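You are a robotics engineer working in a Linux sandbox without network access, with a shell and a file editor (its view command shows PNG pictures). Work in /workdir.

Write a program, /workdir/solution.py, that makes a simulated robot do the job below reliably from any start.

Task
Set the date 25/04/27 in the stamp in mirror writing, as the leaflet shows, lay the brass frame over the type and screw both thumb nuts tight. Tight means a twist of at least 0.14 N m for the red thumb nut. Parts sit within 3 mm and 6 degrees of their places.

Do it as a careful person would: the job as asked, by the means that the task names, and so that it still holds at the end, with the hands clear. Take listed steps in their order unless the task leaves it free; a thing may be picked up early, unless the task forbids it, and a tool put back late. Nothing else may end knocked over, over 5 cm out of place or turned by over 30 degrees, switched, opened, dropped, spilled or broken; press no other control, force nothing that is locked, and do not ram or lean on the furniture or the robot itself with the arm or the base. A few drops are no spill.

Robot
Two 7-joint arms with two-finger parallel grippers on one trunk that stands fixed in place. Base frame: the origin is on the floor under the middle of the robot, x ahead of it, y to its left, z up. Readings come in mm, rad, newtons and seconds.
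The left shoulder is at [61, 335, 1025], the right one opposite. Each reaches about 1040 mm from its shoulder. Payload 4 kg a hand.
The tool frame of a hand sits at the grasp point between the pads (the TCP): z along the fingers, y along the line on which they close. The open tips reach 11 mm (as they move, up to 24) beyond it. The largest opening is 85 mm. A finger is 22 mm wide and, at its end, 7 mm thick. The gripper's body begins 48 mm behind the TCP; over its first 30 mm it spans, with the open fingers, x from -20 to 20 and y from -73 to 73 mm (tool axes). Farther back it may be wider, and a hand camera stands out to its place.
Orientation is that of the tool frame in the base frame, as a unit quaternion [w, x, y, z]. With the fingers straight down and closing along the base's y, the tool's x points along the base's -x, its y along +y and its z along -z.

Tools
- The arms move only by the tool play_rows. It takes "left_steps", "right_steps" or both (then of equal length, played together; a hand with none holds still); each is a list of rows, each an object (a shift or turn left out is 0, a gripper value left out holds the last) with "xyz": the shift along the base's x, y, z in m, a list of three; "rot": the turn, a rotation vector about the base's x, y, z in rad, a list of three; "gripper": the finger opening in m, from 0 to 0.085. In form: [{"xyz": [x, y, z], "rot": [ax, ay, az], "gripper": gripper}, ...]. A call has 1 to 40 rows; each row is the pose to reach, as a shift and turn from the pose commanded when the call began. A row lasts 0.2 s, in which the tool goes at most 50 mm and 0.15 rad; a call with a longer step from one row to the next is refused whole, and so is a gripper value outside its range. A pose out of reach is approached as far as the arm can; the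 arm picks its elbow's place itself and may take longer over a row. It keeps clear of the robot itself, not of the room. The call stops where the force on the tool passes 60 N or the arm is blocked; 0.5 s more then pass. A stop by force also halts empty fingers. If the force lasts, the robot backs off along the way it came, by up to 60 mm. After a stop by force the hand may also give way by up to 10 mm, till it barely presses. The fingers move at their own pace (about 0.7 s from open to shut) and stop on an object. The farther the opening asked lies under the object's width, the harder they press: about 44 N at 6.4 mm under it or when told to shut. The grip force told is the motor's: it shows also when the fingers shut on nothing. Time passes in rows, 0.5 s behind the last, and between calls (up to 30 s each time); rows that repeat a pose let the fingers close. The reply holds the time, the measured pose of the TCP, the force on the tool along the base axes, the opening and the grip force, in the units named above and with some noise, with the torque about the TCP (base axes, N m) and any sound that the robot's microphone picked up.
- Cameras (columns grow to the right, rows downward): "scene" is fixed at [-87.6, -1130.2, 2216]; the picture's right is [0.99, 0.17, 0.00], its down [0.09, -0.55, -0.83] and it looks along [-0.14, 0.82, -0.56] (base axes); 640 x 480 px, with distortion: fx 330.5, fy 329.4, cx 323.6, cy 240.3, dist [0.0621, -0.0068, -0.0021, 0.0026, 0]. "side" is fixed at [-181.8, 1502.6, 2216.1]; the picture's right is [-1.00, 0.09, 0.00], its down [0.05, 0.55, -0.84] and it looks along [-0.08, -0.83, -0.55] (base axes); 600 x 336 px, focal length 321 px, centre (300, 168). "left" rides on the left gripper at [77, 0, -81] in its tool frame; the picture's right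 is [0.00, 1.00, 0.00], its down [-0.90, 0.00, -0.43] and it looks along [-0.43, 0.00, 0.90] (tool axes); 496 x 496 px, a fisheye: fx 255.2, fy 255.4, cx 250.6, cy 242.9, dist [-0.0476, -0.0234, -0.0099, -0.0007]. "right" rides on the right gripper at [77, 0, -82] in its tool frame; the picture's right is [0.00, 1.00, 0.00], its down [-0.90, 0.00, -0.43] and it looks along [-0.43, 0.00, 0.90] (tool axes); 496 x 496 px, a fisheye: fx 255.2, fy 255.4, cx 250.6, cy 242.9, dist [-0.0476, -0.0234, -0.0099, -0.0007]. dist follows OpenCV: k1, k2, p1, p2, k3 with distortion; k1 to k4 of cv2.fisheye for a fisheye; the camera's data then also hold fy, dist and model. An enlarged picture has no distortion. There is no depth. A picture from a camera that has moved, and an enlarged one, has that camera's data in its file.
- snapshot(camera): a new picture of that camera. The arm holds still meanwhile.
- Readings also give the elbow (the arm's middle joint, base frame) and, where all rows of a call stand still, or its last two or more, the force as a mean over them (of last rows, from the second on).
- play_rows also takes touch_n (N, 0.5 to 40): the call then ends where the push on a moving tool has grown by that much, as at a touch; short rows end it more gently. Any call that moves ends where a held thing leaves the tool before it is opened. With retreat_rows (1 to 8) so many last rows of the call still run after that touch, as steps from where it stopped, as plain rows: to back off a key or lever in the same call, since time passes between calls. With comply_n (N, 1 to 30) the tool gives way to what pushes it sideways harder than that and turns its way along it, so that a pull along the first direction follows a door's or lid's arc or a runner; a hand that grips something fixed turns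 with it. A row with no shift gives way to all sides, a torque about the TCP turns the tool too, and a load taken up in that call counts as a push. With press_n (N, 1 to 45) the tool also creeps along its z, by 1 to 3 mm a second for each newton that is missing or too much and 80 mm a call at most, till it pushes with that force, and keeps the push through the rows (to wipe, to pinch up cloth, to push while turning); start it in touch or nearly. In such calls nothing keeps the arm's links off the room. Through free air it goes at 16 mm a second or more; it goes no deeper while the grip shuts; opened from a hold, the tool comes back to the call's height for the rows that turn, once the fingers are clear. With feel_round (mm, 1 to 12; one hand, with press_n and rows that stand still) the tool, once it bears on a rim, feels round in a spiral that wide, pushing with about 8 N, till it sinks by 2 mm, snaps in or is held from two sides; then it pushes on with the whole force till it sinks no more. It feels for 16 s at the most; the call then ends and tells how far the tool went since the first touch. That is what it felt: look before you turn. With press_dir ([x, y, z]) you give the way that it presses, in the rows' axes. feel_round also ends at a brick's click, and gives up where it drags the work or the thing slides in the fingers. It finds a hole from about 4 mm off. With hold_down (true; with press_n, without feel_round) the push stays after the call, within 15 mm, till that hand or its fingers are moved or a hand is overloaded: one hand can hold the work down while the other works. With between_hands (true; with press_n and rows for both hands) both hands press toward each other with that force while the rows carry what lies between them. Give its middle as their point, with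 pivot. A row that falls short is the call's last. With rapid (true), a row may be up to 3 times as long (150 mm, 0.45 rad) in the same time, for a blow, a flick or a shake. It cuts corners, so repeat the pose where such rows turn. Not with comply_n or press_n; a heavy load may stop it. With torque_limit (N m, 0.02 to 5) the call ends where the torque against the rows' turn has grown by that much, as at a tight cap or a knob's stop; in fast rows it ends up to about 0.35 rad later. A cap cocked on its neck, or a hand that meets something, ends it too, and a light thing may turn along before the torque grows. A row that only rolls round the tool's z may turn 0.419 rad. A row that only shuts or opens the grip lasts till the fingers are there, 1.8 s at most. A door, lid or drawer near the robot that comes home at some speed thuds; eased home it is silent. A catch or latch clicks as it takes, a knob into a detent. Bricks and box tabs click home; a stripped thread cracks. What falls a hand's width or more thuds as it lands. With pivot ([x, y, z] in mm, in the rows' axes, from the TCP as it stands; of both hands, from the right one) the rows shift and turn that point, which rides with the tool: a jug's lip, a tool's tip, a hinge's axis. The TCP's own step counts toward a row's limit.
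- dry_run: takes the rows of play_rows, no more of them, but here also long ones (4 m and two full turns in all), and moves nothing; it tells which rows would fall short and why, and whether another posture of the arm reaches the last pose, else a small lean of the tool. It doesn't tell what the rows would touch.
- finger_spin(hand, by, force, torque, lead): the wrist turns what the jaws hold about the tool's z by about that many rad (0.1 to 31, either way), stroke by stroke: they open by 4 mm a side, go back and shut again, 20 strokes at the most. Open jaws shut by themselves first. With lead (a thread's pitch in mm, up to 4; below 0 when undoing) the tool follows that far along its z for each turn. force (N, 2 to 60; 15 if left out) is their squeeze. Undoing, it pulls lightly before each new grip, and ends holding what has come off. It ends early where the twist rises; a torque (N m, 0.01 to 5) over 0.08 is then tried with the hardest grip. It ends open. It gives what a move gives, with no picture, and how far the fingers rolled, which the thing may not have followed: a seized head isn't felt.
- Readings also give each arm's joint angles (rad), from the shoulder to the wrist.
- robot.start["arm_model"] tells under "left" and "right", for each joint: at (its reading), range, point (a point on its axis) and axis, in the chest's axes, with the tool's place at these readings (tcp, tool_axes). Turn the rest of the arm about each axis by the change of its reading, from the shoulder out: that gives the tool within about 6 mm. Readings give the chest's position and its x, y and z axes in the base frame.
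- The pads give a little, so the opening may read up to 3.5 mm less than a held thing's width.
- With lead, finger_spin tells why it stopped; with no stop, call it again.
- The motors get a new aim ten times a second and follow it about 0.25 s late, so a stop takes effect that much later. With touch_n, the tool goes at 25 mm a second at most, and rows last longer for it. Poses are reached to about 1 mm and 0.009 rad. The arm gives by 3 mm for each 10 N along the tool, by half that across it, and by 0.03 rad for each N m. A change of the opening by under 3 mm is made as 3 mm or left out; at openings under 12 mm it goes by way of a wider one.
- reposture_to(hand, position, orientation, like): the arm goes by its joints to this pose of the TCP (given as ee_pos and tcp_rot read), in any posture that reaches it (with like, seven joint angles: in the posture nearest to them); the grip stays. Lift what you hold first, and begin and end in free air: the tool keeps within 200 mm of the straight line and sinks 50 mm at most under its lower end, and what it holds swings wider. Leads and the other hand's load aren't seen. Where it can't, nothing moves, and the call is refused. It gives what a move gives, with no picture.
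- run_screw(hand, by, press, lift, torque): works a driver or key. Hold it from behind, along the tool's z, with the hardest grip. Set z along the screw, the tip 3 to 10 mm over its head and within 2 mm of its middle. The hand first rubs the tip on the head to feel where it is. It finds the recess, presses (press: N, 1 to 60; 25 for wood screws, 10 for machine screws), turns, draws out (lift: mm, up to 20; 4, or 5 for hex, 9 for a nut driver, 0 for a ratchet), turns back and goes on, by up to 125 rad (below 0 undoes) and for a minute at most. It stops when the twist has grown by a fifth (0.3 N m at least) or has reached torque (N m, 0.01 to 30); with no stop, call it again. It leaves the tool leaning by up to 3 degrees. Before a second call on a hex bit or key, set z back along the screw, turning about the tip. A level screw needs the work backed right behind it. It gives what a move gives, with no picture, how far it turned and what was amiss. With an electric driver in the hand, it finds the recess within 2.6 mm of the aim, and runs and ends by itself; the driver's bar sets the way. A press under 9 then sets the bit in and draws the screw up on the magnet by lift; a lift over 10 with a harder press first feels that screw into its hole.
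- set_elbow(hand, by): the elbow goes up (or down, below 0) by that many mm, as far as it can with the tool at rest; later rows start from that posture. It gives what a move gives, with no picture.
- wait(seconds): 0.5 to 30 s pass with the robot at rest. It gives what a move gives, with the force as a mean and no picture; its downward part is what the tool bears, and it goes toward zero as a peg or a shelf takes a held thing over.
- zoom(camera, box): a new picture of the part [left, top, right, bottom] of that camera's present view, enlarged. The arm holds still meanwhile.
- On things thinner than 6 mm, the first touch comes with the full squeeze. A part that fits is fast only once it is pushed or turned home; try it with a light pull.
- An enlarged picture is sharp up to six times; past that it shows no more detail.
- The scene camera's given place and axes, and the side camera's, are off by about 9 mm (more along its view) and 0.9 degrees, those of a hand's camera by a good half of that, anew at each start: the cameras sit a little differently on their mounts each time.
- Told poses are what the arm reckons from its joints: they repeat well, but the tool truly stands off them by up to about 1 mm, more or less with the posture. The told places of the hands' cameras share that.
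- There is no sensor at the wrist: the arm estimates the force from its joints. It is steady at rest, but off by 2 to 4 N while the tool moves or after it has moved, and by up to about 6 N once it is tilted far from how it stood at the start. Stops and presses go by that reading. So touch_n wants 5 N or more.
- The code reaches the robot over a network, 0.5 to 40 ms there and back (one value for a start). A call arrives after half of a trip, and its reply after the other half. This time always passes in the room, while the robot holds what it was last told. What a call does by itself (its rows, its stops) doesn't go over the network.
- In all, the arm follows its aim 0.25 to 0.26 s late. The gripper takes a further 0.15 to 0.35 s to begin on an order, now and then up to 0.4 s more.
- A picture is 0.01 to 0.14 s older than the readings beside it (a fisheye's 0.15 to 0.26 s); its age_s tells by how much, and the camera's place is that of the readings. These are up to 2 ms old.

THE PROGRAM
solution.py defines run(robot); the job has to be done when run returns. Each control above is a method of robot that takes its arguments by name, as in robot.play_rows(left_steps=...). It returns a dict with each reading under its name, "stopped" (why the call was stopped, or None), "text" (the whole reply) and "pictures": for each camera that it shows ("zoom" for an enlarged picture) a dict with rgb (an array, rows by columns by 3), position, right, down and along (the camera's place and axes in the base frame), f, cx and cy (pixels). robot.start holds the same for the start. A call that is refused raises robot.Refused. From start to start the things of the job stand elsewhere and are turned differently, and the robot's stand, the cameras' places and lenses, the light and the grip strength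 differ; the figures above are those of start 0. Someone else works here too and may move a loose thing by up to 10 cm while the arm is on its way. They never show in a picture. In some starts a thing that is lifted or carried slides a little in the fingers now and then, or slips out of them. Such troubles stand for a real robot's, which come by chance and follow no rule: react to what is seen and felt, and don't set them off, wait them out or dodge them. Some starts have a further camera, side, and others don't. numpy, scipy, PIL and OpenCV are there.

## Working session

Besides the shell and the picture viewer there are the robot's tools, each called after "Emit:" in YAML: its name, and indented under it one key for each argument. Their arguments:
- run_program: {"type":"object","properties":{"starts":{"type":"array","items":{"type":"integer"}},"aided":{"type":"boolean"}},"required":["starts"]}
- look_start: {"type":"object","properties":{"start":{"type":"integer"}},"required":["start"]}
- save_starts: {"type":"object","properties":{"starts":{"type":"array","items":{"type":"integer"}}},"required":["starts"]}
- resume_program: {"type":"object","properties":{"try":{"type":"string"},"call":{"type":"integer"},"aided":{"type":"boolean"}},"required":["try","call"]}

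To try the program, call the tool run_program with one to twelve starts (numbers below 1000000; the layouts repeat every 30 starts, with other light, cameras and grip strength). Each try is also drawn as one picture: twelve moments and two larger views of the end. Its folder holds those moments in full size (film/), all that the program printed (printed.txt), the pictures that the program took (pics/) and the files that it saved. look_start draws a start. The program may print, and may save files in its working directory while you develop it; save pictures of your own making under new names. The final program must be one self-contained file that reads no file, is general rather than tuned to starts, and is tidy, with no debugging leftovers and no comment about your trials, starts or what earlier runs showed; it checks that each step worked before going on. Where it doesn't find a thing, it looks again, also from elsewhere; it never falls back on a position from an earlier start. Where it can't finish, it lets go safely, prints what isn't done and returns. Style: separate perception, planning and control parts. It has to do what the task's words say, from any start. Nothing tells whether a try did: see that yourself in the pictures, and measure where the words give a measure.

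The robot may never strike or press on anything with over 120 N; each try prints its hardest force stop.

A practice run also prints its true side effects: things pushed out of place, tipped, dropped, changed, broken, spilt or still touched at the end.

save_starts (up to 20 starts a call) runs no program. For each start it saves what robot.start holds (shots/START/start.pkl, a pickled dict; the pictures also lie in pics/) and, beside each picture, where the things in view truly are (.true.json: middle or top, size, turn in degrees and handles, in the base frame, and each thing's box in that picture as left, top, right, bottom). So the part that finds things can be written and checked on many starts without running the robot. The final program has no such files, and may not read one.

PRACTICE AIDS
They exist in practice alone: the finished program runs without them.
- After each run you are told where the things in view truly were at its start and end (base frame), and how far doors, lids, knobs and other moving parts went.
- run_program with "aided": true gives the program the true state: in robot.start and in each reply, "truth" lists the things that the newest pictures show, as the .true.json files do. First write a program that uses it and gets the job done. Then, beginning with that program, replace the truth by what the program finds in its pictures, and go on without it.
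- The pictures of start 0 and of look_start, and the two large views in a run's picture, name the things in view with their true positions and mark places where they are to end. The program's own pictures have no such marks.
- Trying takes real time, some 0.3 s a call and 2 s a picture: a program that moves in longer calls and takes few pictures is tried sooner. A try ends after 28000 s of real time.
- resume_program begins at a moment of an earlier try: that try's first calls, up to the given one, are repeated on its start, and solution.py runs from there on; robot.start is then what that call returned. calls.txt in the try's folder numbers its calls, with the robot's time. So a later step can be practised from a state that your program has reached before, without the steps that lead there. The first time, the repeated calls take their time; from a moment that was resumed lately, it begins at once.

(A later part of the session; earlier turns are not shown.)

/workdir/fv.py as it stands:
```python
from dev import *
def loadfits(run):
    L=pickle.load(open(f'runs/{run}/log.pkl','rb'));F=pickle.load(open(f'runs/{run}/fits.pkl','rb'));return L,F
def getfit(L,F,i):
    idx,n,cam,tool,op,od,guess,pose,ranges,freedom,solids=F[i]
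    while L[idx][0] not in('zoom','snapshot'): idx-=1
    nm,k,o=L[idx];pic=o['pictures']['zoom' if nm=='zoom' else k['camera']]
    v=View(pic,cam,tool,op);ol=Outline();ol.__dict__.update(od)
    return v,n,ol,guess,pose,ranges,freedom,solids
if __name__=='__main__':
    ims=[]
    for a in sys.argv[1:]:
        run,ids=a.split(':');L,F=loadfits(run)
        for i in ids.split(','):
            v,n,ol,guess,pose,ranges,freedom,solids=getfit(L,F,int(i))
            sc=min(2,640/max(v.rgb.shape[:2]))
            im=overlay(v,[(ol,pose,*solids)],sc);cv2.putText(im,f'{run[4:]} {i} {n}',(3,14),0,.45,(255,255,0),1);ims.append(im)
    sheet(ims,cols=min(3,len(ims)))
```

```bash
cd /workdir && sed -n 1,270p src/g_job.py
```

```text
# ======================================================================================
# The job's steps
# ======================================================================================

# Searches as (ranges, freedom): for a stamp that should not have moved, and for one that may have.
STAMP_NEAR = ([2, 2, 0, 0, 0, 0], [2, 2, 0.3, 0, 0, 0.004])
STAMP_FAR = ([9, 9, 0, 0, 0, 0.06], [5, 5, 0.3, 0, 0, 0.05])
# Sideways offsets for renewed tries at a fit, in the holder's axes.
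PROBES = [(0, 0), (0, 0), (0.5, 0), (-0.5, 0), (0, 0.5), (0, -0.5), (1, 0), (-1, 0), (0, 1), (0, -1)]
SNUG_TWIST, TIGHT_TWIST = 0.095, 0.205       # N m; the job asks for 0.14
HOLD_DOWN = 15.0          # N; this push on a nut keeps the holder from turning along
CORNER_LEVER = 0.011      # m; times the squeeze, the twist at which a nut's corners force the pads apart


class Kind:
    """How one kind of part is held. `freedom` tells how well its pose between the fingers is known."""

    def __init__(self, name, height, radius, widths, opening, outline=None, freedom=None):
        self.name, self.height, self.radius = name, height, radius
        self.widths, self.opening, self.outline, self.freedom = widths, opening, outline, freedom

    def fits(self, opening):
        return self.widths[0] < opening < self.widths[1]


TYPES = {character: Kind(f"type '{character}'", TYPE_HEIGHT, 14.0, (14.5, 18.5), 26.0, type_outline(character),
                         [1, 0.2, 0.3, 0.002, 0.005, 0.003]) for character in DATE}
A_FRAME = Kind("frame", FRAME_THICKNESS, FRAME_HALF[0], (33.0, 38.0), 46.0, FRAME, [1, 0.5, 0.5, 0.01, 0.02, 0.01])
A_NUT = Kind("nut", NUT_HEIGHT, NUT_RADIUS, (17.0, 22.5), 28.0, NUT, [1, 0.3, 0.3, 0, 0, 0])
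A_HOLDER = Kind("holder", HOLDER_HEIGHT, HOLDER_HALF[0], (34.0, 50.0), 50.0)


class Job:
    def __init__(self, robot):
        self.robot = robot
        self.arm = self.bench = None
        self.load = self.held = None        # the kind of part in the hand, and its pose there
        self.surveys = 0
        self.types_set, self.frame_laid, self.tight = 0, False, False
        self.nuts_on, self.nuts_down = set(), set()     # as ends of the holder, 1 and -1
        self.twists, self.presses = {1: 0.0, -1: 0.0}, {1: 9.0, -1: 9.0}

    # ---- the whole job

    def do(self):
        """Goes step by step; after a step that failed it frees the hand and looks at everything anew."""
        self.take_position()
        failures = 0
        while not self.tight:
            try:
                if failures or not self.surveys:
                    self.put_down()
                    self.look_round()
                    self.bring_holder_near()
                self.next_step()
                failures = 0
            except (Trouble, self.robot.Refused) as trouble:
                failures += 1
                if failures == 6 or self.surveys > 20:
                    raise
                print(f"Looking again: {trouble}.")

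    def next_step(self):
        if self.types_set < len(DATE):
            self.set_type()
        elif not self.frame_laid:
            self.lay_frame()
        elif self.nuts_on - self.nuts_down:
            self.run_nut_down(max(self.nuts_on - self.nuts_down))
        elif len(self.nuts_on) < 2:
            self.put_nut_on(max({1, -1} - self.nuts_on))
        else:
            self.tighten()

    def undone(self):
        steps = [(self.types_set == len(DATE), f"setting the characters {DATE[self.types_set:]}"),
                 (self.frame_laid, "laying the frame"), (len(self.nuts_on) == 2, "putting on both nuts"),
                 (self.tight, "tightening the nuts")]
        return [name for done, name in steps if not done]

    def withdraw(self):
        """Sets down what is still in the hand and takes the hand clear."""
        self.put_down()
        self.go(survey_poses(self.arm.shoulder, self.bench.mat, 0)[1])

    # ---- moving and handling

    def go(self, goal, opening=None):
        arm = self.arm
        arm.move(*travel_path(arm.shoulder, arm.aim, goal, self.bench.table + TRAVEL_HEIGHT), opening=opening)

    def go_look(self, pose, back, height):
        tool = tool_pose(transform(pose, [back, 0, height]), yaw_of(pose))
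        self.go(within_reach(self.arm.shoulder, tool), FULL_OPENING)

    def holds(self):
        return self.load.fits(self.arm.opening)

    def grasp(self, kind, grip, part):
        self.arm.move(grip, pace=5.0, rest=1, touch_n=14.0)
        self.arm.set_fingers(0.0)
        self.load, self.held = kind, centred(np.linalg.inv(self.arm.tool) @ part)
        if not self.holds():
            width = self.arm.opening
            self.release()
            raise Trouble(f"the fingers shut to {width} mm instead of on the {kind.name}")

    def release(self):
        self.arm.set_fingers(max(self.load.opening, self.arm.opening + 6))
        self.load = self.held = None

    def tool_for(self, part):
        return part @ np.linalg.inv(self.held)

    def set_down(self, part):
        """Lowers the load to this pose by touch and lets go."""
        goal = self.tool_for(part)
        self.go(shifted(goal, GRIP_LIFT * UP))
        for _ in range(3):
            if self.arm.lower(goal, 2.0, pace=2.0) < 5:
                break
        self.release()

    def set_aside(self, keep_free=()):
        """Puts the load down on the nearest free place of the table, and tells its pose there."""
        part = self.arm.tool @ self.held
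        part = level_pose([*part[:2, 3], self.bench.table + self.load.height], yaw_of(part))
        shift = self.bench.free_shift(part, self.tool_for(part), self.load.opening, self.load.radius, keep_free)
        self.set_down(shifted(part, shift))
        return shifted(part, shift)

    def put_down(self):
        """Frees the hand: the frame goes back to where it lay, a smaller part to a free place."""
        if self.load is None or not self.holds():
            self.load = self.held = None
        elif self.load is A_FRAME:
            self.set_down(self.bench.frame)
        elif self.load is A_NUT:
            self.set_aside()
        else:
            self.bench.strays.append(self.set_aside())

    # ---- finding the things

    def take_position(self):
        """Finds the mat, parks the arm that is farther from it and calibrates the other's camera."""
        arms = [Arm(self.robot, side) for side in ("left", "right")]
        views = [arm.view_of(arm.lens) for arm in arms]
        for spin in (0.7, -1.4, None):
            mat = find_mat(views)
            if mat is not None:
                break
            if spin is None:
                raise Trouble("the mat is not to be seen")
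            for arm in arms:
                arm.move(tool_pose(arm.aim[:3, 3], yaw_and_lean(arm.aim)[0] + spin))
                views.append(arm.snapshot())
        arm, idle = sorted(arms, key=lambda arm: np.linalg.norm(arm.shoulder - mat[:3, 3]))
        self.arm, self.bench = arm, Bench(mat, arm.shoulder)
        idle.move(*parking_path(idle.shoulder, idle.tool, mat))
        for pose in survey_poses(arm.shoulder, mat, 0):
            self.go(pose)
            if arm.calibrate():
                return
        raise Trouble("the hand's camera does not show the fingers clearly")

    def stamp(self):
        return stamp_outline(self.types_set, self.frame_laid, self.nuts_on)

    def look_round(self):
        """Looks over the whole table and finds every part anew."""
        arm, bench, views = self.arm, self.bench, []
        self.surveys += 1
        for pose in survey_poses(arm.shoulder, bench.mat, self.surveys - 1):
            self.go(pose, FULL_OPENING)
            views.append(arm.snapshot())
        survey = Survey(views, bench.mat)
        self.find_stamp(survey)
        bench.rack, bench.types = next(iter(survey.racks()), None), []
        bench.nuts = survey.nuts([(bench.holder, [((-104, -22, -HOLDER_HEIGHT), (104, 22, THREAD_START))])])
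        bench.frame = None if self.frame_laid else next(iter(survey.frames()), None)
        if bench.rest is None:
            bench.rest = bench.frame

    def find_stamp(self, survey):
        """Finds the holder, and sees whether a type or the frame has got into place meanwhile."""
        bench, was_laid = self.bench, self.frame_laid
        known = [] if bench.holder is None else [bench.holder]
        options = [] if self.nuts_on else [(False, guess) for guess in survey.holders() + known]
        if self.types_set == len(DATE):
            options = [(True, guess) for guess in survey.frames(HOLDER_HEIGHT + FRAME_SEAT)] + options
        for self.frame_laid, guess in options:
            guess = at_height(guess, bench.table + HOLDER_HEIGHT)
            view = self.look_at_holder(facing(guess, yaw_of(bench.holder)) if known else guess)
            if view:
                self.types_set = max(self.types_set, characters_set(view, bench.holder))
                return
        self.frame_laid = was_laid
        raise Trouble("the holder is not to be seen")

    def look_at_holder(self, guess):
        """Measures the holder, and with it the table's height. Returns the picture if the holder is there."""
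        bench, (ranges, freedom) = self.bench, STAMP_FAR
        self.go_look(guess, 0, 85)
        view = self.arm.zoom(transform(guess, box_corners((-116, -32, 0), (116, 32, 20))))
        fit = measure(view, self.stamp(), guess, ranges, freedom)
        freedom = [5, 5, 0.3 if self.types_set else 3, 0, 0, 0.05]
        fit = measure(view, self.stamp(), fit.pose, np.divide(ranges, 4), freedom)
        if not fit.good:
            return None
        bench.holder = fit.pose
        bench.mat = at_height(bench.mat, fit.pose[2, 3] - HOLDER_HEIGHT)
        return view

    def inspect(self):
        """Checks from above that the stamp is where it was, with all that has been put on it."""
        view = self.look_at_holder(self.bench.holder)
        if not view or characters_set(view, self.bench.holder) < self.types_set:
            raise Trouble("the stamp does not look as it should")

    def track_stamp(self, view):
        solids = [(view.tool @ self.held, self.load.outline.boxes)] if self.load else []
        fit = track(view, self.stamp(), self.bench.holder, STAMP_NEAR, STAMP_FAR, solids)
        if not fit.good:
            raise Trouble("the holder is no longer where it was")
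        self.bench.holder = fit.pose

    def track_load(self, view):
        if not self.holds():
            raise Trouble(f"the {self.load.name} is no longer in the hand")
        fit = track_held(view, self.load.outline, view.tool @ self.held, self.load.freedom)
        if not fit.good:
            raise Trouble(f"the {self.load.name} does not sit in the hand as it did")
        self.held = np.linalg.inv(view.tool) @ fit.pose

    def hover(self, seat, lift, low, high):
        """Holds the load over its seat and measures it in a picture of this box round the seat."""
        self.go(self.tool_for(shifted(self.bench.holder @ seat, lift * UP)))
        view = self.arm.zoom(transform(self.bench.holder @ seat, box_corners(low, (*high, lift))))
        self.track_load(view)
        return view

    # ---- making the holder workable

    def bring_holder_near(self):
        bench = self.bench
        for _ in range(3):
            if bench.holder_workable():
                return
            spot, in_way = bench.holder_spot()
            for nut in in_way:
                self.shift_nut(nut, [(spot, HOLDER_HALF)])
            if in_way:
                self.inspect()
            self.carry_holder(spot)
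            if not self.look_at_holder(spot):
                raise Trouble("the holder is not where it was set down")

    def carry_holder(self, spot):
        arm, bench = self.arm, self.bench
        grip = reachable_grip(arm.shoulder, bench.holder[:3, 3] - 22 * UP, yaw_of(bench.holder), 44.0, rise=22.0)
        self.go(shifted(grip, GRIP_LIFT * UP), 66.0)
        self.track_stamp(arm.zoom(transform(bench.holder, box_corners((-110, -28, 0), (20, 28, 20)))))
        lift = bench.lift_between(bench.holder, spot) * UP
        self.grasp(A_HOLDER, grip, bench.holder)
        goal = finger_pose(spot[:3, 3] - 22 * UP, yaw_of(spot), 44.0)
        try:
            arm.move(within_reach(arm.shoulder, shifted(grip, lift), 0.0), shifted(goal, lift), pace=10.0)
        finally:
            arm.lower(at_height(arm.aim, goal[2, 3]), 6.0, force=10.0, pace=2.5)
```

```bash
cd /workdir && sed -n 271,500p src/g_job.py; cat src/z_devtap.py; cat mkresume.py
```

```text
            self.release()

    # ---- the types

    def set_type(self):
        arm, bench = self.arm, self.bench
        character, seat = DATE[self.types_set], type_seat(self.types_set)
        self.pick_type(character)
        self.insert_type(seat)
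        self.go(shifted(arm.aim, 35 * UP))
        view = arm.zoom(transform(bench.holder @ seat, box_corners((-40, -22, -FACE_SEAT), (14, 22, 0))))
        if not shows_character(view, bench.holder @ seat, character):
            raise Trouble("the type does not sit in its pocket")
        self.types_set += 1

    def read_rack(self):
        bench = self.bench
        if bench.rack is None:
            raise Trouble("the rack is not to be seen")
        faces = at_height(bench.rack, bench.table + RACK_FLOOR + TYPE_HEIGHT)
        self.go_look(faces, 50, 130)
        views = [self.arm.zoom(transform(faces, box_corners((side * 125, -60, 0), (side * -10, 60, 0))))
                 for side in (-1, 1)]
        bench.types = read_types(views, faces, RACK_HALF)

    def pick_type(self, character):
        arm, bench, kind = self.arm, self.bench, TYPES[character]
        if not bench.types:
            self.read_rack()
        bench.types = [(character, pose) for pose in bench.strays] + bench.types
        bench.strays = []
        guess = next((pose for name, pose in bench.types if name == character), None)
        if guess is None:
            raise Trouble(f"no {kind.name} is to be seen")
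        self.go(shifted(self.type_grip(guess), 23 * UP), 30.0)
        view = arm.zoom(transform(guess, box_corners((-16, -20, -TYPE_HEIGHT), (16, 20, 0))))
        fit = measure(view, kind.outline, guess, [4, 4, 0, 0, 0, 0.1], [3, 3, 0.3, 0, 0, 0.1])
        if not fit.good or not shows_character(view, fit.pose, character):
            raise Trouble(f"the {kind.name} is no longer where it was")
        bench.types = [(name, pose) for name, pose in bench.types if pose is not guess]
        self.grasp(kind, self.type_grip(fit.pose), fit.pose)

    def type_grip(self, pose):
        return reachable_grip(self.arm.shoulder, transform(pose, [-2.5, 0, -15.5]), yaw_of(pose), 2 * STEM_HALF[1])

    def insert_type(self, seat):
        self.track_stamp(self.hover(seat, TYPE_HEIGHT + 6, (-50, -24, -FACE_SEAT), (14, 24)))
        for probe in PROBES:
            self.track_stamp(self.hover(seat, POCKET_DEPTH + 7, (-45, -22, -FACE_SEAT), (11, 22)))
            goal = self.tool_for(self.bench.holder @ seat @ make_pose([*probe, 0]))
            if self.arm.lower(goal, 2.0) < POCKET_DEPTH - 5:
                return self.release()
        raise Trouble("the type does not go into its pocket")

    # ---- the frame

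    def lay_frame(self):
        """The frame hides the holder, so that is measured first and then only checked through the window."""
        arm, bench, seat = self.arm, self.bench, make_pose(FRAME_SEAT * UP)
        self.inspect()
        self.pick_frame()
        clear = FACE_SEAT - FRAME_SEAT + FRAME_THICKNESS
        self.hover(seat, clear + 14, (-112, -26, 0), (30, 26))
        for probe in PROBES:
            view = self.hover(seat, clear + 5, (-108, -24, 0), (30, 24))
            if sum(shows_character(view, bench.holder @ type_seat(index), DATE[index]) for index in range(3, 8)) < 3:
                raise Trouble("the holder is no longer where it was")
            goal = self.tool_for(bench.holder @ seat @ make_pose([*probe, 0]))
            lowest = bench.holder[2, 3] + 1.0 + tip_length(2 * FRAME_HALF[1])       # the tips stay over the holder
            if arm.lower(at_height(goal, max(goal[2, 3], lowest)), 0.0) < 4:
                self.release()
                self.frame_laid = True
                return self.inspect()
        raise Trouble("the frame does not go over the types")

    def pick_frame(self):
        arm, bench = self.arm, self.bench
        if bench.frame is None:
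            raise Trouble("the frame is not to be seen")
        self.go(shifted(self.frame_grip(bench.frame), 50 * UP), 45.0)
        view = arm.zoom(transform(bench.frame, box_corners((-116, -28, 0), (60, 28, 0))))
        fit = measure(view, FRAME, bench.frame, [9, 5, 0, 0, 0, 0.05], [5, 5, 1, 0, 0, 0.05])
        if not fit.good:
            raise Trouble("the frame is no longer where it was")
        bench.frame = bench.rest = fit.pose
        self.grasp(A_FRAME, self.frame_grip(fit.pose), fit.pose)

    def frame_grip(self, pose):
        tips = [*pose[:2, 3], max(pose[2, 3] - 12, self.bench.table + 1)]
        return reachable_grip(self.arm.shoulder, np.array(tips), yaw_of(pose), 2 * FRAME_HALF[1], rise=18.0)

    # ---- the nuts

    def pick_nut(self, guess, grip):
        arm, bench = self.arm, self.bench
        if grip is None:
            raise Trouble("there is no room to take the nut")
        self.go(shifted(grip, 26 * UP), NUT_OPENING)
        nut = level_pose(guess[:3, 3], yaw_and_lean(grip)[0])
        view = arm.zoom(transform(nut, box_corners((-22, -22, -NUT_HEIGHT), (22, 22, 0))))
        fit = measure(view, NUT, nut, [7, 7, 0, 0, 0, 0], [5, 5, 0.3, 0, 0, 0])
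        if not fit.good:
            raise Trouble("the nut is no longer where it was")
        self.grasp(A_NUT, shifted(grip, (fit.pose - nut)[:3, 3]), fit.pose)
        bench.nuts = [other for other in bench.nuts if other is not guess]

    def shift_nut(self, nut, keep_free=()):
        """Moves a nut to a free place within easy reach."""
        bench = self.bench
        self.pick_nut(nut, bench.nut_grip(nut))
        bench.nuts.append(self.set_aside(keep_free))
        return bench.nuts[-1]

    def put_nut_on(self, end):
        arm, bench = self.arm, self.bench
        bench.frame = None
        if not bench.nuts:
            raise Trouble("no loose nut is to be seen")
        nut = min(bench.nuts, key=lambda nut: distance(nut, bench.stud(end)))
        if bench.nut_grip(nut, upright=True) is None:
            nut = self.shift_nut(nut)
        self.pick_nut(nut, bench.nut_grip(nut, upright=True))
        seat = nut_seat(end, THREAD_START) @ level_pose([0, 0, 0], bench.stroke_yaw(end) - yaw_of(bench.holder))
        for probe in PROBES:
            view = self.hover(seat, 28, (-45, -24, FRAME_SEAT - THREAD_START), (14, 24))
            self.track_stamp(view)
            stud = measure(view, STUD, bench.stud(end), [1, 1, 0, 0, 0, 0], [0.6, 0.6, 0, 0, 0, 0],
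                           [(view.tool @ self.held, NUT.boxes)])
            goal = self.tool_for(bench.holder @ seat @ make_pose([*probe, 0]))
            goal = shifted(goal, (stud.pose - bench.stud(end))[:3, 3] * stud.good)
            arm.follow([shifted(goal, 10 * UP)], pace=5.0, rest=0, touch_n=12.0)
            if arm.lower(goal, 3.0, pace=1.0) < 2:
                self.release()
                self.nuts_on.add(end)
                return
        raise Trouble("the nut does not go onto its stud")

    def look_at_nut(self, end, swing=0.0):
        """Measures how far a nut stands over the frame. The holder may have turned along by up to `swing`."""
        arm, bench = self.arm, self.bench
        yaw = bench.stroke_yaw(end)
        self.go(shifted(stroke_pose(bench.stud(end), yaw, 0.0), 18 * UP), STROKE_OPENING)
        seat = nut_seat(end) @ level_pose([0, 0, 0], yaw - yaw_of(bench.holder))
        view = arm.zoom(transform(bench.holder @ seat, box_corners((-50, -24, -NUT_HEIGHT), (22, 24, 6))))
        guess = at_height(bench.holder, bench.table + HOLDER_HEIGHT)
        bench.holder = follow_turn(view, self.stamp(), guess, nut_seat(end), -swing)
        self.track_stamp(view)
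        gap = nut_gap(view, bench.holder @ seat)
        if gap is None:
            self.nuts_on.discard(end)
            self.nuts_down.discard(end)
            self.twists[end] = 0.0
            raise Trouble("the nut is not on its stud")
        arm.move(stroke_pose(bench.stud(end), bench.stroke_yaw(end), 0.0), pace=5.0, rest=1, touch_n=14.0)
        return gap

    def stroke(self, end, start, stop, press):
        """Takes the nut and turns it, aiming `press` mm too low so that the holder stays put.

        Tells the twist at the end and how much push was lacking. Twist and push are what goes when the
        fingers open, as long as the hand stays still then and the tips have not slid down onto the frame.
        """
        arm, stud, yaw = self.arm, self.bench.stud(end), self.bench.stroke_yaw(end)
        back = angles(wrap(yaw_and_lean(arm.aim)[0] - yaw), start)
        stopped = arm.play([stroke_pose(stud, yaw, angle) for angle in [*back, start, start]], {-1: 0.0})
        level, narrow = arm.tool[2, 3], arm.opening
        if not stopped and A_NUT.fits(narrow):
            stopped = arm.play([stroke_pose(stud, yaw, angle, press) for angle in [start, *angles(start, stop)]])
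        tool, width, squeeze, twist, push = arm.tool, arm.opening, arm.squeeze, arm.twist, arm.push
        arm.set_fingers(STROKE_OPENING)
        if stopped or not A_NUT.fits(width):
            raise Trouble("the fingers did not get hold of the nut")
        if level - tool[2, 3] > 3.5:
            return 0.0, -3.0
        if np.linalg.norm((arm.tool - tool)[:3, 3]) > 0.8:
            return 0.0, 0.0
        twist, push = twist - arm.twist, push - arm.push
        if width > narrow + 0.55 and twist > 0.1:
            twist = max(twist, CORNER_LEVER * squeeze)
        return twist, min(HOLD_DOWN, 0.47 * squeeze) - push

    def run_nut_down(self, end):
        """Runs a nut down to just over the frame; a lone tight nut would tip the frame."""
        for _ in range(6):
            strokes = int((self.look_at_nut(end) - 0.1) / THREAD_PITCH * 2 * np.pi / LONG_SWING)
            if strokes < 2:
                return self.nuts_down.add(end)
            for _ in range(min(strokes, 16)):
                if self.stroke(end, LONG_SWING / 2, -LONG_SWING / 2, 5.0)[0] > SNUG_TWIST:
                    break
        raise Trouble("the nut does not run down its thread")

    def turn_flat(self, end):
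        """Turns a nut on by one of its flats, in steps that get smaller once it is snug."""
        steps = np.linspace(NUT_FLAT / 2, -NUT_FLAT / 2, 7 if self.twists[end] > SNUG_TWIST else 4)
        self.look_at_nut(end)
        for start, stop in zip(steps, steps[1:]):
            twist, lack = self.stroke(end, start, stop, self.presses[end])
            self.presses[end] = np.clip(self.presses[end] + lack / 2, 6.0, 15.0)
            self.twists[end] = max(self.twists[end], twist)
            if twist > TIGHT_TWIST:
                break
        self.look_at_nut(end, NUT_FLAT)

    def tighten(self):
        """Tightens the nuts by turns, so that the frame stays flat. Either only adds to the other's load."""
        for end in (-1, 1) * 16:
            if self.twists[end] <= TIGHT_TWIST:
                self.turn_flat(end)
        if min(self.twists.values()) <= TIGHT_TWIST:
            raise Trouble("a nut does not get tight")
        self.inspect()
        self.tight = True


def run(robot):
    job = Job(robot)
    try:
        job.do()
    except (Trouble, robot.Refused) as trouble:
        print(f"Stopped: {trouble}. Not done: {', '.join(job.undone())}.")
    try:
        if job.bench:
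            job.withdraw()
    except (Trouble, robot.Refused) as trouble:
        print(f"The hand could not be taken clear: {trouble}")


class Tap:
    """development only: logs every call and pickles the replies"""
    def __init__(s, robot):
        s.r=robot; s.start=robot.start; s.Refused=robot.Refused; s.log=[('start',{},robot.start)]
    def __getattr__(s, name):
        f=getattr(s.r,name)
        def call(**k):
            o=f(**k); s.log.append((name,k,o))
            side='left' if 'left_steps' in k else 'right' if 'right_steps' in k else k.get('hand',getattr(s,'side','left'))
            s.side=side
            if name not in('zoom','snapshot','dry_run'):
                extra=[l for l in o['text'].split('\n') if not l.startswith(('time_s','left_','right_','chest','left joints allow','right joints allow'))]
                LOG(f"  #{len(s.log)-1} t={o['time_s']} {name} {({a:(len(b) if 'steps' in a else b) for a,b in k.items()})} p={o[side+'_ee_pos']} F={o[side+'_wrist_force']} T={o[side+'_ft_torque']} w={o[side+'_gripper_width']} g={o[side+'_gripper_force']} j={np.round(o[side+'_joint angles'],2).tolist()} {' '.join(extra)}")
            else: LOG(f"  #{len(s.log)-1} {name} {k if name!='dry_run' else o['text']}")
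            return o
        return call
def show(p): return np.r_[p[:3,3],np.degrees(Rotation.from_matrix(p[:3,:3]).as_euler('xyz'))].round(2)
LINES=[];FITS=[]
def LOG(*a): LINES.append(' '.join(map(str,a)))
_print=print
def print(*a): LOG('!!',*a);_print(f'#{len(TAP.log)-1}',*a)
def _wrap(cls,name):
    f=getattr(cls,name)
    def g(self,*a,**k):
        LOG('>',name,[x for x in a if isinstance(x,(int,float,str))])
        o=f(self,*a,**k)
        if isinstance(o,(int,float,tuple,np.floating,np.bool_)): LOG('<',name,o)
        return o
    g.__name__=name;setattr(cls,name,g)
for _n in [n for n in vars(Job) if callable(getattr(Job,n)) and n not in('__init__','go','go_look','holds','tool_for','stamp','attempt','type_grip','frame_grip','track_load','track_stamp','grasp','release')]: _wrap(Job,_n)
import copy
STATES=[]
def _keep(name):
    f=getattr(Job,name)
    def g(self,*a,**k):
        if self.arm is not None:
            A={k:v for k,v in self.arm.__dict__.items() if k not in('robot','reading','lens')}
            J={k:(v.name if isinstance(v,Kind) else v) for k,v in self.__dict__.items() if k not in('robot','arm','bench')}
            STATES.append(copy.deepcopy((len(TAP.log)-1,name,[x for x in a if isinstance(x,(int,str))],A,self.bench.__dict__,J)))
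        return f(self,*a,**k)
    g.__name__=name;setattr(Job,name,g)
for _n in('look_round','set_type','lay_frame','put_nut_on','run_nut_down','tighten','bring_holder_near'): _keep(_n)
_wrap(Arm,'lower');_wrap(Arm,'calibrate')
_measure=measure
def measure(view,outline,guess,ranges,freedom,solids=()):
    f=_measure(view,outline,guess,ranges,freedom,solids)
    n=next((k for k in('FACE','FRAME','NUT','STUD','BUSH','TIP') if globals()[k] is outline),'TYPE' if any(outline is t.outline for t in TYPES.values()) else 'STAMP')
    FITS.append((len(TAP.log)-1,n,view.camera,view.tool,view.opening,outline.__dict__,guess,f.pose,ranges,freedom,solids))
    LOG(f'    fit{len(FITS)-1}',n,show(f.pose),'d',show(np.linalg.inv(guess)@f.pose),f'q={f.quality:.2f} n={f.count}')
    return f
_track_held=track_held
def track_held(view,outline,guess,freedom):
    n0=len(FITS);f=_track_held(view,outline,guess,freedom)
    if len(FITS)==n0:
        n='FRAME' if outline is FRAME else 'NUT' if outline is NUT else 'TYPE'
        FITS.append((len(TAP.log)-1,n,view.camera,view.tool,view.opening,outline.__dict__,guess,f.pose,None,freedom,()))
        LOG(f'    fit{len(FITS)-1}',n,show(f.pose),'d',show(np.linalg.inv(guess)@f.pose),f'q={f.quality:.2f} n={f.count} SLID')
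    return f
_read_face=read_face
def read_face(top,grey,pixel,yaws):
    r=_read_face(top,grey,pixel,yaws)
    if len(yaws)==1: LOG('    face',r[1],round(r[0],2),show(np.linalg.inv(top.pose)@r[2])[:2])
    return r
_run=run
def run(robot):
    import pickle,traceback
    global TAP
    np.set_printoptions(suppress=True,linewidth=200,precision=2)
    TAP=Tap(robot)
    try: globals().get('RESUME',_run)(TAP)
    except Exception: print(traceback.format_exc()[-900:])
    finally:
        pickle.dump(TAP.log,open('log.pkl','wb'));pickle.dump(STATES,open('states.pkl','wb'));pickle.dump(FITS,open('fits.pkl','wb'));open('log.txt','w').write('\n'.join(LINES))
# mkresume.py run call codefile : solution.py = src + tap + restored job + experiment(job)
from fv import *
import os,base64,subprocess
run,call,code=sys.argv[1],int(sys.argv[2]),sys.argv[3]
L,F=loadfits(run)
if os.path.exists(f'runs/{run}/states.pkl'):
    S=[s for s in pickle.load(open(f'runs/{run}/states.pkl','rb')) if s[0]==call][0];_,_,_,A,B,J=S
else:
    class R: start=L[0][2]
    side=[k['camera'] for n,k,o in L if n=='zoom'][0];arm=Arm(R,side);f=[f for f in F if f[0]<=call and f[1]=='STAMP'][-1]
    arm.mount=np.linalg.inv(f[3])@f[2];arm.reading=[o for n,k,o in L[:call+1] if n=='play_rows'][-1];arm.aim=arm.tool
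    A={k:v for k,v in arm.__dict__.items() if k not in('robot','reading','lens')}
    mat=find_mat([Arm(R,s).view_of(R.start['pictures'][s]) for s in('left','right')])
    b=Bench(at_height(mat,f[7][2,3]-HOLDER_HEIGHT),arm.shoulder);b.holder=f[7];B=b.__dict__
    J=dict(surveys=1,types_set=8,frame_laid=True,nuts_on={1,-1},nuts_down={1,-1})
lens={k:v for k,v in L[0][2]['pictures'][A['side']].items() if k!='rgb'}
blob=base64.b64encode(pickle.dumps((A,B,J,lens))).decode()
subprocess.run('./build.sh')
open('solution.py','a').write(f'''
def RESUME(robot):
    import pickle,base64
    A,B,J,lens=pickle.loads(base64.b64decode("{blob}"))
    job=Job(robot);job.__dict__.update(J);job.load={{k.name:k for k in (*TYPES.values(),A_NUT,A_FRAME,A_HOLDER)}}.get(job.load)
    job.arm=Arm.__new__(Arm);job.arm.__dict__.update(A,robot=robot,reading=robot.start,lens=dict(lens,rgb=np.zeros((496,496,3),np.uint8)))
    job.bench=Bench(B['mat'],B['shoulder']);job.bench.__dict__.update(B)
    if job.arm.side+'_ee_pos' not in robot.start: job.arm.reading=robot.wait(seconds=0.5)
    experiment(job)
'''+open(code).read())
```

```bash
cd /workdir && ls runs | tail -40; ls runs/012_start68 runs/011_start71; cat runs/012_start68/printed.txt | cut -c1-300 | tail -20; grep -n -i "thud\|leaves\|left the" runs/012_start68/log.txt runs/011_start71/log.txt runs/019_start85/log.txt | cut -c1-600
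```

```text
010_start33
010_start36
010_start39
010_start42
010_start44
010_start45
010_start47
010_start50
010_start53
010_start57
011_start60
011_start69
011_start71
012_start62
012_start63
012_start64
012_start66
012_start68
012_start70
012_start72
012_start74
012_start75
012_start76
012_start77
012_start79
013_start70
014_start70
015_start70
016_start80
016_start81
017_start62
018_start62
019_start82
019_start83
019_start84
019_start85
019_start86
019_start87
019_start88
019_start89
runs/011_start71:
calls.txt
film
film.png
fits.pkl
log.pkl
log.txt
pics
printed.txt
solution.py

runs/012_start68:
calls.txt
film
film.png
fits.pkl
log.pkl
log.txt
pics
printed.txt
solution.py
#112 set_type: the type does not sit in the hand as it did
#151 lay_frame: the holder is no longer where it was
#161 lay_frame: the arm was stopped: stopped in row 21 (left hand): the held thing left the tool; the commanded pose is now the measured one
#174 lay_frame: the fingers shut to 0.0 mm instead of on the frame
#187 lay_frame: the arm was stopped: stopped in row 5 (left hand): the held thing left the tool; the commanded pose is now the measured one
#200 lay_frame: the fingers shut to 0.0 mm instead of on the frame
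#200 Stopped: gave up after 5 tries. Not done: laying the frame, putting on both nuts, tightening the nuts.
runs/012_start68/log.txt:367:  #161 t=239.6 play_rows {'left_steps': 21} p=[662.2, -32.3, 837.9] F=[1.0, -2.3, 0.0] T=[0.46, 0.15, 0.01] w=0.0 g=24.2 j=[0.58, 1.19, 0.19, 0.49, -0.17, 1.47, 0.05] heard: thud stopped in row 21 (left hand): the held thing left the tool; the commanded pose is now the measured one
runs/012_start68/log.txt:368:!! lay_frame: the arm was stopped: stopped in row 21 (left hand): the held thing left the tool; the commanded pose is now the measured one
runs/012_start68/log.txt:414:  #187 t=284.8 play_rows {'left_steps': 15} p=[668.4, -15.9, 836.6] F=[0.8, 0.6, 1.5] T=[-0.03, 0.13, -0.09] w=24.1 g=1.1 j=[0.74, 1.26, 1.08, 0.58, -1.0, 1.57, -2.55] stopped in row 5 (left hand): the held thing left the tool; the commanded pose is now the measured one
runs/012_start68/log.txt:415:!! lay_frame: the arm was stopped: stopped in row 5 (left hand): the held thing left the tool; the commanded pose is now the measured one
runs/011_start71/log.txt:82:  #43 t=58.2 play_rows {'left_steps': 12} p=[392.3, 558.7, 834.8] F=[-0.7, 0.8, 2.2] T=[-0.08, -0.07, -0.03] w=0.0 g=32.3 j=[-0.67, 0.52, -0.09, 1.95, 0.08, 0.68, -1.82] stopped in row 7 (left hand): the held thing left the tool; the commanded pose is now the measured one
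runs/011_start71/log.txt:83:!! set_type: the arm was stopped: stopped in row 7 (left hand): the held thing left the tool; the commanded pose is now the measured one
runs/019_start85/log.txt:284:  #127 t=173.0 play_rows {'left_steps': 16} p=[601.7, 46.8, 831.1] F=[0.3, -1.2, -1.2] T=[0.09, 0.1, 0.01] w=12.5 g=1.6 j=[0.59, 0.91, 0.23, 1.14, -0.2, 1.11, -1.61] stopped in row 4 (left hand): the held thing left the tool; the commanded pose is now the measured one
runs/019_start85/log.txt:285:!! Looking again: the arm was stopped: stopped in row 4 (left hand): the held thing left the tool; the commanded pose is now the measured one.
```

```bash
cd /workdir && cat dev.py fv.py ed.py ctx.sh; cat shots/0/*/*.true.json 2>/dev/null | head -5; ls shots/0 shots/0/*
```

```text
import numpy as np,pickle,cv2,glob,sys
np.set_printoptions(suppress=True,linewidth=200,precision=2)
for f in sorted(glob.glob('/workdir/src/[a-h]_*.py')): exec(compile(open(f).read(),f,'exec'))
def told(p): return make_pose(p['position'],np.array([p['right'],p['down'],p['along']]).T)
def zview(n,run,opening=85.2,corr=np.eye(4)):
    d=pickle.load(open(f'{run}/z_{n}.pkl','rb'));tool=make_pose(d['p'],d['R'])
    return View(d['pic'],tool@corr@np.linalg.inv(tool)@told(d['pic']),tool,opening)
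def overlay(view,items,sc=1):
    im=cv2.resize(view.rgb[...,::-1],None,fx=sc,fy=sc,interpolation=cv2.INTER_CUBIC)
    for k,(o,pose,*sol) in enumerate(items):
        P=transform(pose,o.seen_from(transform(np.linalg.inv(pose),view.camera[:3,3])));s=view.sees(P,[(pose,o.boxes),*sol])
        for p in view.project(P[s]): cv2.circle(im,tuple(int(v) for v in ((p+.5)*sc-.5)*16),18,[(0,0,255),(255,0,0),(0,255,0),(255,0,255)][k%4],-1,cv2.LINE_AA,4)
    return im
def sheet(ims,f='pics/m.png',cols=4):
    h=max(i.shape[0] for i in ims);w=max(i.shape[1] for i in ims)
    ims=[cv2.copyMakeBorder(i,0,h-i.shape[0],0,w-i.shape[1],0) for i in ims]
    while len(ims)%cols: ims.append(0*ims[0])
    cv2.imwrite(f,np.vstack([np.hstack(ims[i:i+cols]) for i in range(0,len(ims),cols)]))
def show(p): return np.r_[p[:3,3],np.degrees(Rotation.from_matrix(p[:3,:3]).as_euler('xyz'))]
from dev import *
def loadfits(run):
    L=pickle.load(open(f'runs/{run}/log.pkl','rb'));F=pickle.load(open(f'runs/{run}/fits.pkl','rb'));return L,F
def getfit(L,F,i):
    idx,n,cam,tool,op,od,guess,pose,ranges,freedom,solids=F[i]
    while L[idx][0] not in('zoom','snapshot'): idx-=1
    nm,k,o=L[idx];pic=o['pictures']['zoom' if nm=='zoom' else k['camera']]
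    v=View(pic,cam,tool,op);ol=Outline();ol.__dict__.update(od)
    return v,n,ol,guess,pose,ranges,freedom,solids
if __name__=='__main__':
    ims=[]
    for a in sys.argv[1:]:
        run,ids=a.split(':');L,F=loadfits(run)
        for i in ids.split(','):
            v,n,ol,guess,pose,ranges,freedom,solids=getfit(L,F,int(i))
            sc=min(2,640/max(v.rgb.shape[:2]))
            im=overlay(v,[(ol,pose,*solids)],sc);cv2.putText(im,f'{run[4:]} {i} {n}',(3,14),0,.45,(255,255,0),1);ims.append(im)
    sheet(ims,cols=min(3,len(ims)))
def edit(p,pairs):
    s=open(p).read()
    for a,b in pairs:
        assert s.count(a)==1,(p,s.count(a),a);s=s.replace(a,b)
    open(p,'w').write(s)
def between(p,a,b,new):
    s=open(p).read();i=s.index(a);j=s.index(b,i);open(p,'w').write(s[:i]+new+s[j:])
#!/bin/bash
# ctx.sh run before after [nth]
grep -B$2 -A$3 -m${4:-1} '^!!' runs/$1/log.txt | sed -e 's/ j=\[[^]]*\]//' -e "s/play_rows //" -e "s/'camera': //" -e 's/the commanded pose is now the measured one//' | cut -c1-230
{"time_s": 0.0, "things": [{"name": "date stamp holder", "centre": [760.0, 163.0, 745.0], "size": [208.0, 44.0, 51.0], "yaw": 92.0, "tilt": 0, "foot_top_z": [720.0, 771.0], "box": [103, 304, 185, 336]}, {"name": "zero type", "centre": [686.0, 389.0, 744.0], "size": [14.0, 23.0, 32.0], "yaw": -93.0, "tilt": 0, "foot_top_z": [728.0, 760.0], "box": [228, 294, 236, 311]}, {"name": "two type", "centre": [682.0, 313.0, 744.0], "size": [14.0, 23.0, 32.0], "yaw": -93.0, "tilt": 0, "foot_top_z": [728.0, 760.0], "box": [192, 292, 202, 309]}, {"name": "two type", "centre": [680.0, 275.0, 744.0], "size": [14.0, 23.0, 32.0], "yaw": -93.0, "tilt": 0, "foot_top_z": [728.0, 760.0], "box": [173, 290, 184, 307]}, {"name": "four type", "centre": [676.0, 199.0, 744.0], "size": [14.0, 23.0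, 32.0], "yaw": -93.0, "tilt": 0, "foot_top_z": [728.0, 760.0], "box": [140, 287, 152, 302]}, {"name": "five type", "centre": [630.0, 392.0, 744.0], "size": [14.0, 23.0, 32.0], "yaw": -93.0, "tilt": 0, "foot_top_z": [728.0, 760.0], "box": [229, 272, 236, 289]}, {"name": "seven type", "centre": [628.0, 354.0, 744.0], "size": [14.0, 23.0, 32.0], "yaw": -93.0, "tilt": 0, "foot_top_z": [728.0, 760.0], "box": [209, 270, 218, 287]}, {"name": "slash type", "centre": [624.0, 278.0, 744.0], "size": [14.0, 23.0, 32.0], "yaw": -93.0, "tilt": 0, "foot_top_z": [728.0, 760.0], "box": [171, 268, 182, 285]}, {"name": "slash type", "centre": [622.0, 240.0, 744.0], "size": [14.0, 23.0, 32.0], "yaw": -93.0, "tilt": 0, "foot_top_z": [728.0, 760.0], "box": [152, 266, 165, 283]}, {"name": "brass clamp frame", "centre": [613.0, 49.0, 732.0], "size": [208.0, 36.0, 5.0], "yaw": -99.0, "tilt": 0, "foot_top_z": [730.0, 735.0], "box": [59, 252, 127, 281]}, {"name": "red thumb nut", "centre": [767.0, 330.0, 726.0], "size": [21.0, 21.0, 12.0], "yaw": -19.0, "tilt": 0, "foot_top_z": [720.0, 732.0], "box": [205, 319, 215, 329]}, {"name": "red thumb nut", "centre": [819.0, 0.0, 726.0], "size": [21.0, 21.0, 12.0], "yaw": 159.0, "tilt": 0, "foot_top_z": [720.0, 732.0], "box": [97, 322, 105, 331]}, {"name": "drinking water tap", "centre": [270.0, 465.0, 807.0], "handles": [[270.0, 452.0, 811.0]], "moves": "turns", "axis": [1.0, 0.0, 0.0], "pivot": [270.0, 487.0, 807.0], "now": 0.0, "shut_open": [0.0, 25.0], "box": [260, 69, 298, 85]}, {"name": "eight type", "centre": [626.0, 316.0, 744.0], "size": [14.0, 23.0, 32.0], "yaw": -93.0, "tilt": 0, "foot_top_z": [728.0, 760.0], "box": [190, 270, 200, 287]}, {"name": "one type", "centre": [684.0, 351.0, 744.0], "size": [14.0, 23.0, 32.0], "yaw": -93.0, "tilt": 0,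 "foot_top_z": [728.0, 760.0], "box": [209, 293, 218, 309]}, {"name": "frame rest", "centre": [613.0, 49.0, 725.0], "size": [128.0, 50.0, 10.0], "yaw": -99.0, "tilt": 0, "foot_top_z": [720.0, 730.0], "box": [70, 250, 113, 279]}]}{"time_s": 0.0, "things": [{"name": "date stamp holder", "centre": [760.0, 163.0, 745.0], "size": [208.0, 44.0, 51.0], "yaw": 92.0, "tilt": 0, "foot_top_z": [720.0, 771.0], "box": [284, 326, 350, 354]}, {"name": "zero type", "centre": [686.0, 389.0, 744.0], "size": [14.0, 23.0, 32.0], "yaw": -93.0, "tilt": 0, "foot_top_z": [728.0, 760.0], "box": [404, 301, 417, 316]}, {"name": "two type", "centre": [682.0, 313.0, 744.0], "size": [14.0, 23.0, 32.0], "yaw": -93.0, "tilt": 0, "foot_top_z": [728.0, 760.0], "box": [382, 303, 396, 319]}, {"name": "two type", "centre": [680.0, 275.0, 744.0], "size": [14.0, 23.0, 32.0], "yaw": -93.0, "tilt": 0, "foot_top_z": [728.0, 760.0]}, {"name": "four type", "centre": [676.0, 199.0, 744.0], "size": [14.0, 23.0, 32.0], "yaw": -93.0, "tilt": 0, "foot_top_z": [728.0, 760.0]}, {"name": "five type", "centre": [630.0, 392.0, 744.0], "size": [14.0, 23.0, 32.0], "yaw": -93.0, "tilt": 0, "foot_top_z": [728.0, 760.0], "box": [412, 284, 425, 300]}, {"name": "seven type", "centre": [628.0, 354.0, 744.0], "size": [14.0, 23.0, 32.0], "yaw": -93.0, "tilt": 0, "foot_top_z": [728.0, 760.0], "box": [401, 285, 415, 300]}, {"name": "slash type", "centre": [624.0, 278.0, 744.0], "size": [14.0, 23.0, 32.0], "yaw": -93.0, "tilt": 0, "foot_top_z": [728.0, 760.0], "box": [377, 286, 391, 302]}, {"name": "slash type", "centre": [622.0, 240.0, 744.0], "size": [14.0, 23.0, 32.0], "yaw": -93.0, "tilt": 0, "foot_top_z": [728.0, 760.0], "box": [364, 286, 377, 302]}, {"name": "brass clamp frame", "centre": [613.0, 49.0, 732.0], "size": [208.0, 36.0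, 5.0], "yaw": -99.0, "tilt": 0, "foot_top_z": [730.0, 735.0], "box": [236, 277, 336, 305]}, {"name": "red thumb nut", "centre": [767.0, 330.0, 726.0], "size": [21.0, 21.0, 12.0], "yaw": -19.0, "tilt": 0, "foot_top_z": [720.0, 732.0]}, {"name": "red thumb nut", "centre": [819.0, 0.0, 726.0], "size": [21.0, 21.0, 12.0], "yaw": 159.0, "tilt": 0, "foot_top_z": [720.0, 732.0], "box": [256, 350, 265, 358]}, {"name": "drinking water tap", "centre": [270.0, 465.0, 807.0], "handles": [[270.0, 452.0, 811.0]], "moves": "turns", "axis": [1.0, 0.0, 0.0], "pivot": [270.0, 487.0, 807.0], "now": 0.0, "shut_open": [0.0, 25.0], "box": [471, 151, 485, 170]}, {"name": "eight type", "centre": [626.0, 316.0, 744.0], "size": [14.0, 23.0, 32.0], "yaw": -93.0, "tilt": 0, "foot_top_z": [728.0, 760.0], "box": [389, 286, 403, 302]}, {"name": "one type", "centre": [684.0, 351.0, 744.0], "size": [14.0, 23.0, 32.0], "yaw": -93.0, "tilt": 0, "foot_top_z": [728.0, 760.0], "box": [394, 303, 406, 318]}, {"name": "frame rest", "centre": [613.0, 49.0, 725.0], "size": [128.0, 50.0, 10.0], "yaw": -99.0, "tilt": 0, "foot_top_z": [720.0, 730.0], "box": [255, 275, 319, 304]}]}{"time_s": 0.0, "things": [{"name": "date stamp holder", "centre": [760.0, 163.0, 745.0], "size": [208.0, 44.0, 51.0], "yaw": 92.0, "tilt": 0, "foot_top_z": [720.0, 771.0], "box": [515, 327, 541, 364]}, {"name": "zero type", "centre": [686.0, 389.0, 744.0], "size": [14.0, 23.0, 32.0], "yaw": -93.0, "tilt": 0, "foot_top_z": [728.0, 760.0], "box": [496, 308, 502, 314]}, {"name": "two type", "centre": [682.0, 313.0, 744.0], "size": [14.0, 23.0, 32.0], "yaw": -93.0, "tilt": 0, "foot_top_z": [728.0, 760.0], "box": [499, 318, 505, 323]}, {"name": "two type", "centre": [680.0, 275.0, 744.0], "size": [14.0, 23.0, 32.0], "yaw": -93.0, "tilt": 0, "foot_top_z":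 [728.0, 760.0], "box": [500, 322, 506, 328]}, {"name": "four type", "centre": [676.0, 199.0, 744.0], "size": [14.0, 23.0, 32.0], "yaw": -93.0, "tilt": 0, "foot_top_z": [728.0, 760.0], "box": [504, 334, 511, 340]}, {"name": "five type", "centre": [630.0, 392.0, 744.0], "size": [14.0, 23.0, 32.0], "yaw": -93.0, "tilt": 0, "foot_top_z": [728.0, 760.0]}, {"name": "seven type", "centre": [628.0, 354.0, 744.0], "size": [14.0, 23.0, 32.0], "yaw": -93.0, "tilt": 0, "foot_top_z": [728.0, 760.0], "box": [487, 311, 492, 317]}, {"name": "slash type", "centre": [624.0, 278.0, 744.0], "size": [14.0, 23.0, 32.0], "yaw": -93.0, "tilt": 0, "foot_top_z": [728.0, 760.0], "box": [490, 322, 495, 327]}, {"name": "slash type", "centre": [622.0, 240.0, 744.0], "size": [14.0, 23.0, 32.0], "yaw": -93.0, "tilt": 0, "foot_top_z": [728.0, 760.0], "box": [491, 326, 497, 332]}, {"name": "brass clamp frame", "centre": [613.0, 49.0, 732.0], "size": [208.0, 36.0, 5.0], "yaw": -99.0, "tilt": 0, "foot_top_z": [730.0, 735.0], "box": [496, 343, 510, 380]}, {"name": "red thumb nut", "centre": [767.0, 330.0, 726.0], "size": [21.0, 21.0, 12.0], "yaw": -19.0, "tilt": 0, "foot_top_z": [720.0, 732.0]}, {"name": "red thumb nut", "centre": [819.0, 0.0, 726.0], "size": [21.0, 21.0, 12.0], "yaw": 159.0, "tilt": 0, "foot_top_z": [720.0, 732.0], "box": [549, 373, 556, 379]}, {"name": "drinking water tap", "centre": [270.0, 465.0, 807.0], "handles": [[270.0, 452.0, 811.0]], "moves": "turns", "axis": [1.0, 0.0, 0.0], "pivot": [270.0, 487.0, 807.0], "now": 0.0, "shut_open": [0.0, 25.0]}, {"name": "eight type", "centre": [626.0, 316.0, 744.0], "size": [14.0, 23.0, 32.0], "yaw": -93.0, "tilt": 0, "foot_top_z": [728.0, 760.0], "box": [488, 316, 494, 322]}, {"name": "one type", "centre": [684.0, 351.0, 744.0], "size": [14.0,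 23.0, 32.0], "yaw": -93.0, "tilt": 0, "foot_top_z": [728.0, 760.0], "box": [498, 313, 504, 318]}, {"name": "frame rest", "centre": [613.0, 49.0, 725.0], "size": [128.0, 50.0, 10.0], "yaw": -99.0, "tilt": 0, "foot_top_z": [720.0, 730.0], "box": [495, 350, 510, 374]}]}{"time_s": 0.0, "things": [{"name": "date stamp holder", "centre": [760.0, 163.0, 745.0], "size": [208.0, 44.0, 51.0], "yaw": 92.0, "tilt": 0, "foot_top_z": [720.0, 771.0], "box": [110, 246, 131, 279]}, {"name": "zero type", "centre": [686.0, 389.0, 744.0], "size": [14.0, 23.0, 32.0], "yaw": -93.0, "tilt": 0, "foot_top_z": [728.0, 760.0]}, {"name": "two type", "centre": [682.0, 313.0, 744.0], "size": [14.0, 23.0, 32.0], "yaw": -93.0, "tilt": 0, "foot_top_z": [728.0, 760.0]}, {"name": "two type", "centre": [680.0, 275.0, 744.0], "size": [14.0, 23.0, 32.0], "yaw": -93.0, "tilt": 0, "foot_top_z": [728.0, 760.0]}, {"name": "four type", "centre": [676.0, 199.0, 744.0], "size": [14.0, 23.0, 32.0], "yaw": -93.0, "tilt": 0, "foot_top_z": [728.0, 760.0]}, {"name": "five type", "centre": [630.0, 392.0, 744.0], "size": [14.0, 23.0, 32.0], "yaw": -93.0, "tilt": 0, "foot_top_z": [728.0, 760.0], "box": [127, 291, 133, 297]}, {"name": "seven type", "centre": [628.0, 354.0, 744.0], "size": [14.0, 23.0, 32.0], "yaw": -93.0, "tilt": 0, "foot_top_z": [728.0, 760.0], "box": [130, 285, 136, 291]}, {"name": "slash type", "centre": [624.0, 278.0, 744.0], "size": [14.0, 23.0, 32.0], "yaw": -93.0, "tilt": 0, "foot_top_z": [728.0, 760.0]}, {"name": "slash type", "centre": [622.0, 240.0, 744.0], "size": [14.0, 23.0, 32.0], "yaw": -93.0, "tilt": 0, "foot_top_z": [728.0, 760.0]}, {"name": "brass clamp frame", "centre": [613.0, 49.0, 732.0], "size": [208.0, 36.0, 5.0], "yaw": -99.0, "tilt": 0, "foot_top_z": [730.0, 735.0], "box": [145, 236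, 160, 258]}, {"name": "red thumb nut", "centre": [767.0, 330.0, 726.0], "size": [21.0, 21.0, 12.0], "yaw": -19.0, "tilt": 0, "foot_top_z": [720.0, 732.0]}, {"name": "red thumb nut", "centre": [819.0, 0.0, 726.0], "size": [21.0, 21.0, 12.0], "yaw": 159.0, "tilt": 0, "foot_top_z": [720.0, 732.0]}, {"name": "drinking water tap", "centre": [270.0, 465.0, 807.0], "handles": [[270.0, 452.0, 811.0]], "moves": "turns", "axis": [1.0, 0.0, 0.0], "pivot": [270.0, 487.0, 807.0], "now": 0.0, "shut_open": [0.0, 25.0]}, {"name": "eight type", "centre": [626.0, 316.0, 744.0], "size": [14.0, 23.0, 32.0], "yaw": -93.0, "tilt": 0, "foot_top_z": [728.0, 760.0]}, {"name": "one type", "centre": [684.0, 351.0, 744.0], "size": [14.0, 23.0, 32.0], "yaw": -93.0, "tilt": 0, "foot_top_z": [728.0, 760.0]}, {"name": "frame rest", "centre": [613.0, 49.0, 725.0], "size": [128.0, 50.0, 10.0], "yaw": -99.0, "tilt": 0, "foot_top_z": [720.0, 730.0]}]}shots/0/start.pkl

shots/0:
pics
start.pkl

shots/0/pics:
000_left.json
000_left.png
000_left.true.json
000_right.json
000_right.png
000_right.true.json
000_scene.json
000_scene.png
000_scene.true.json
000_side.json
000_side.png
000_side.true.json
```

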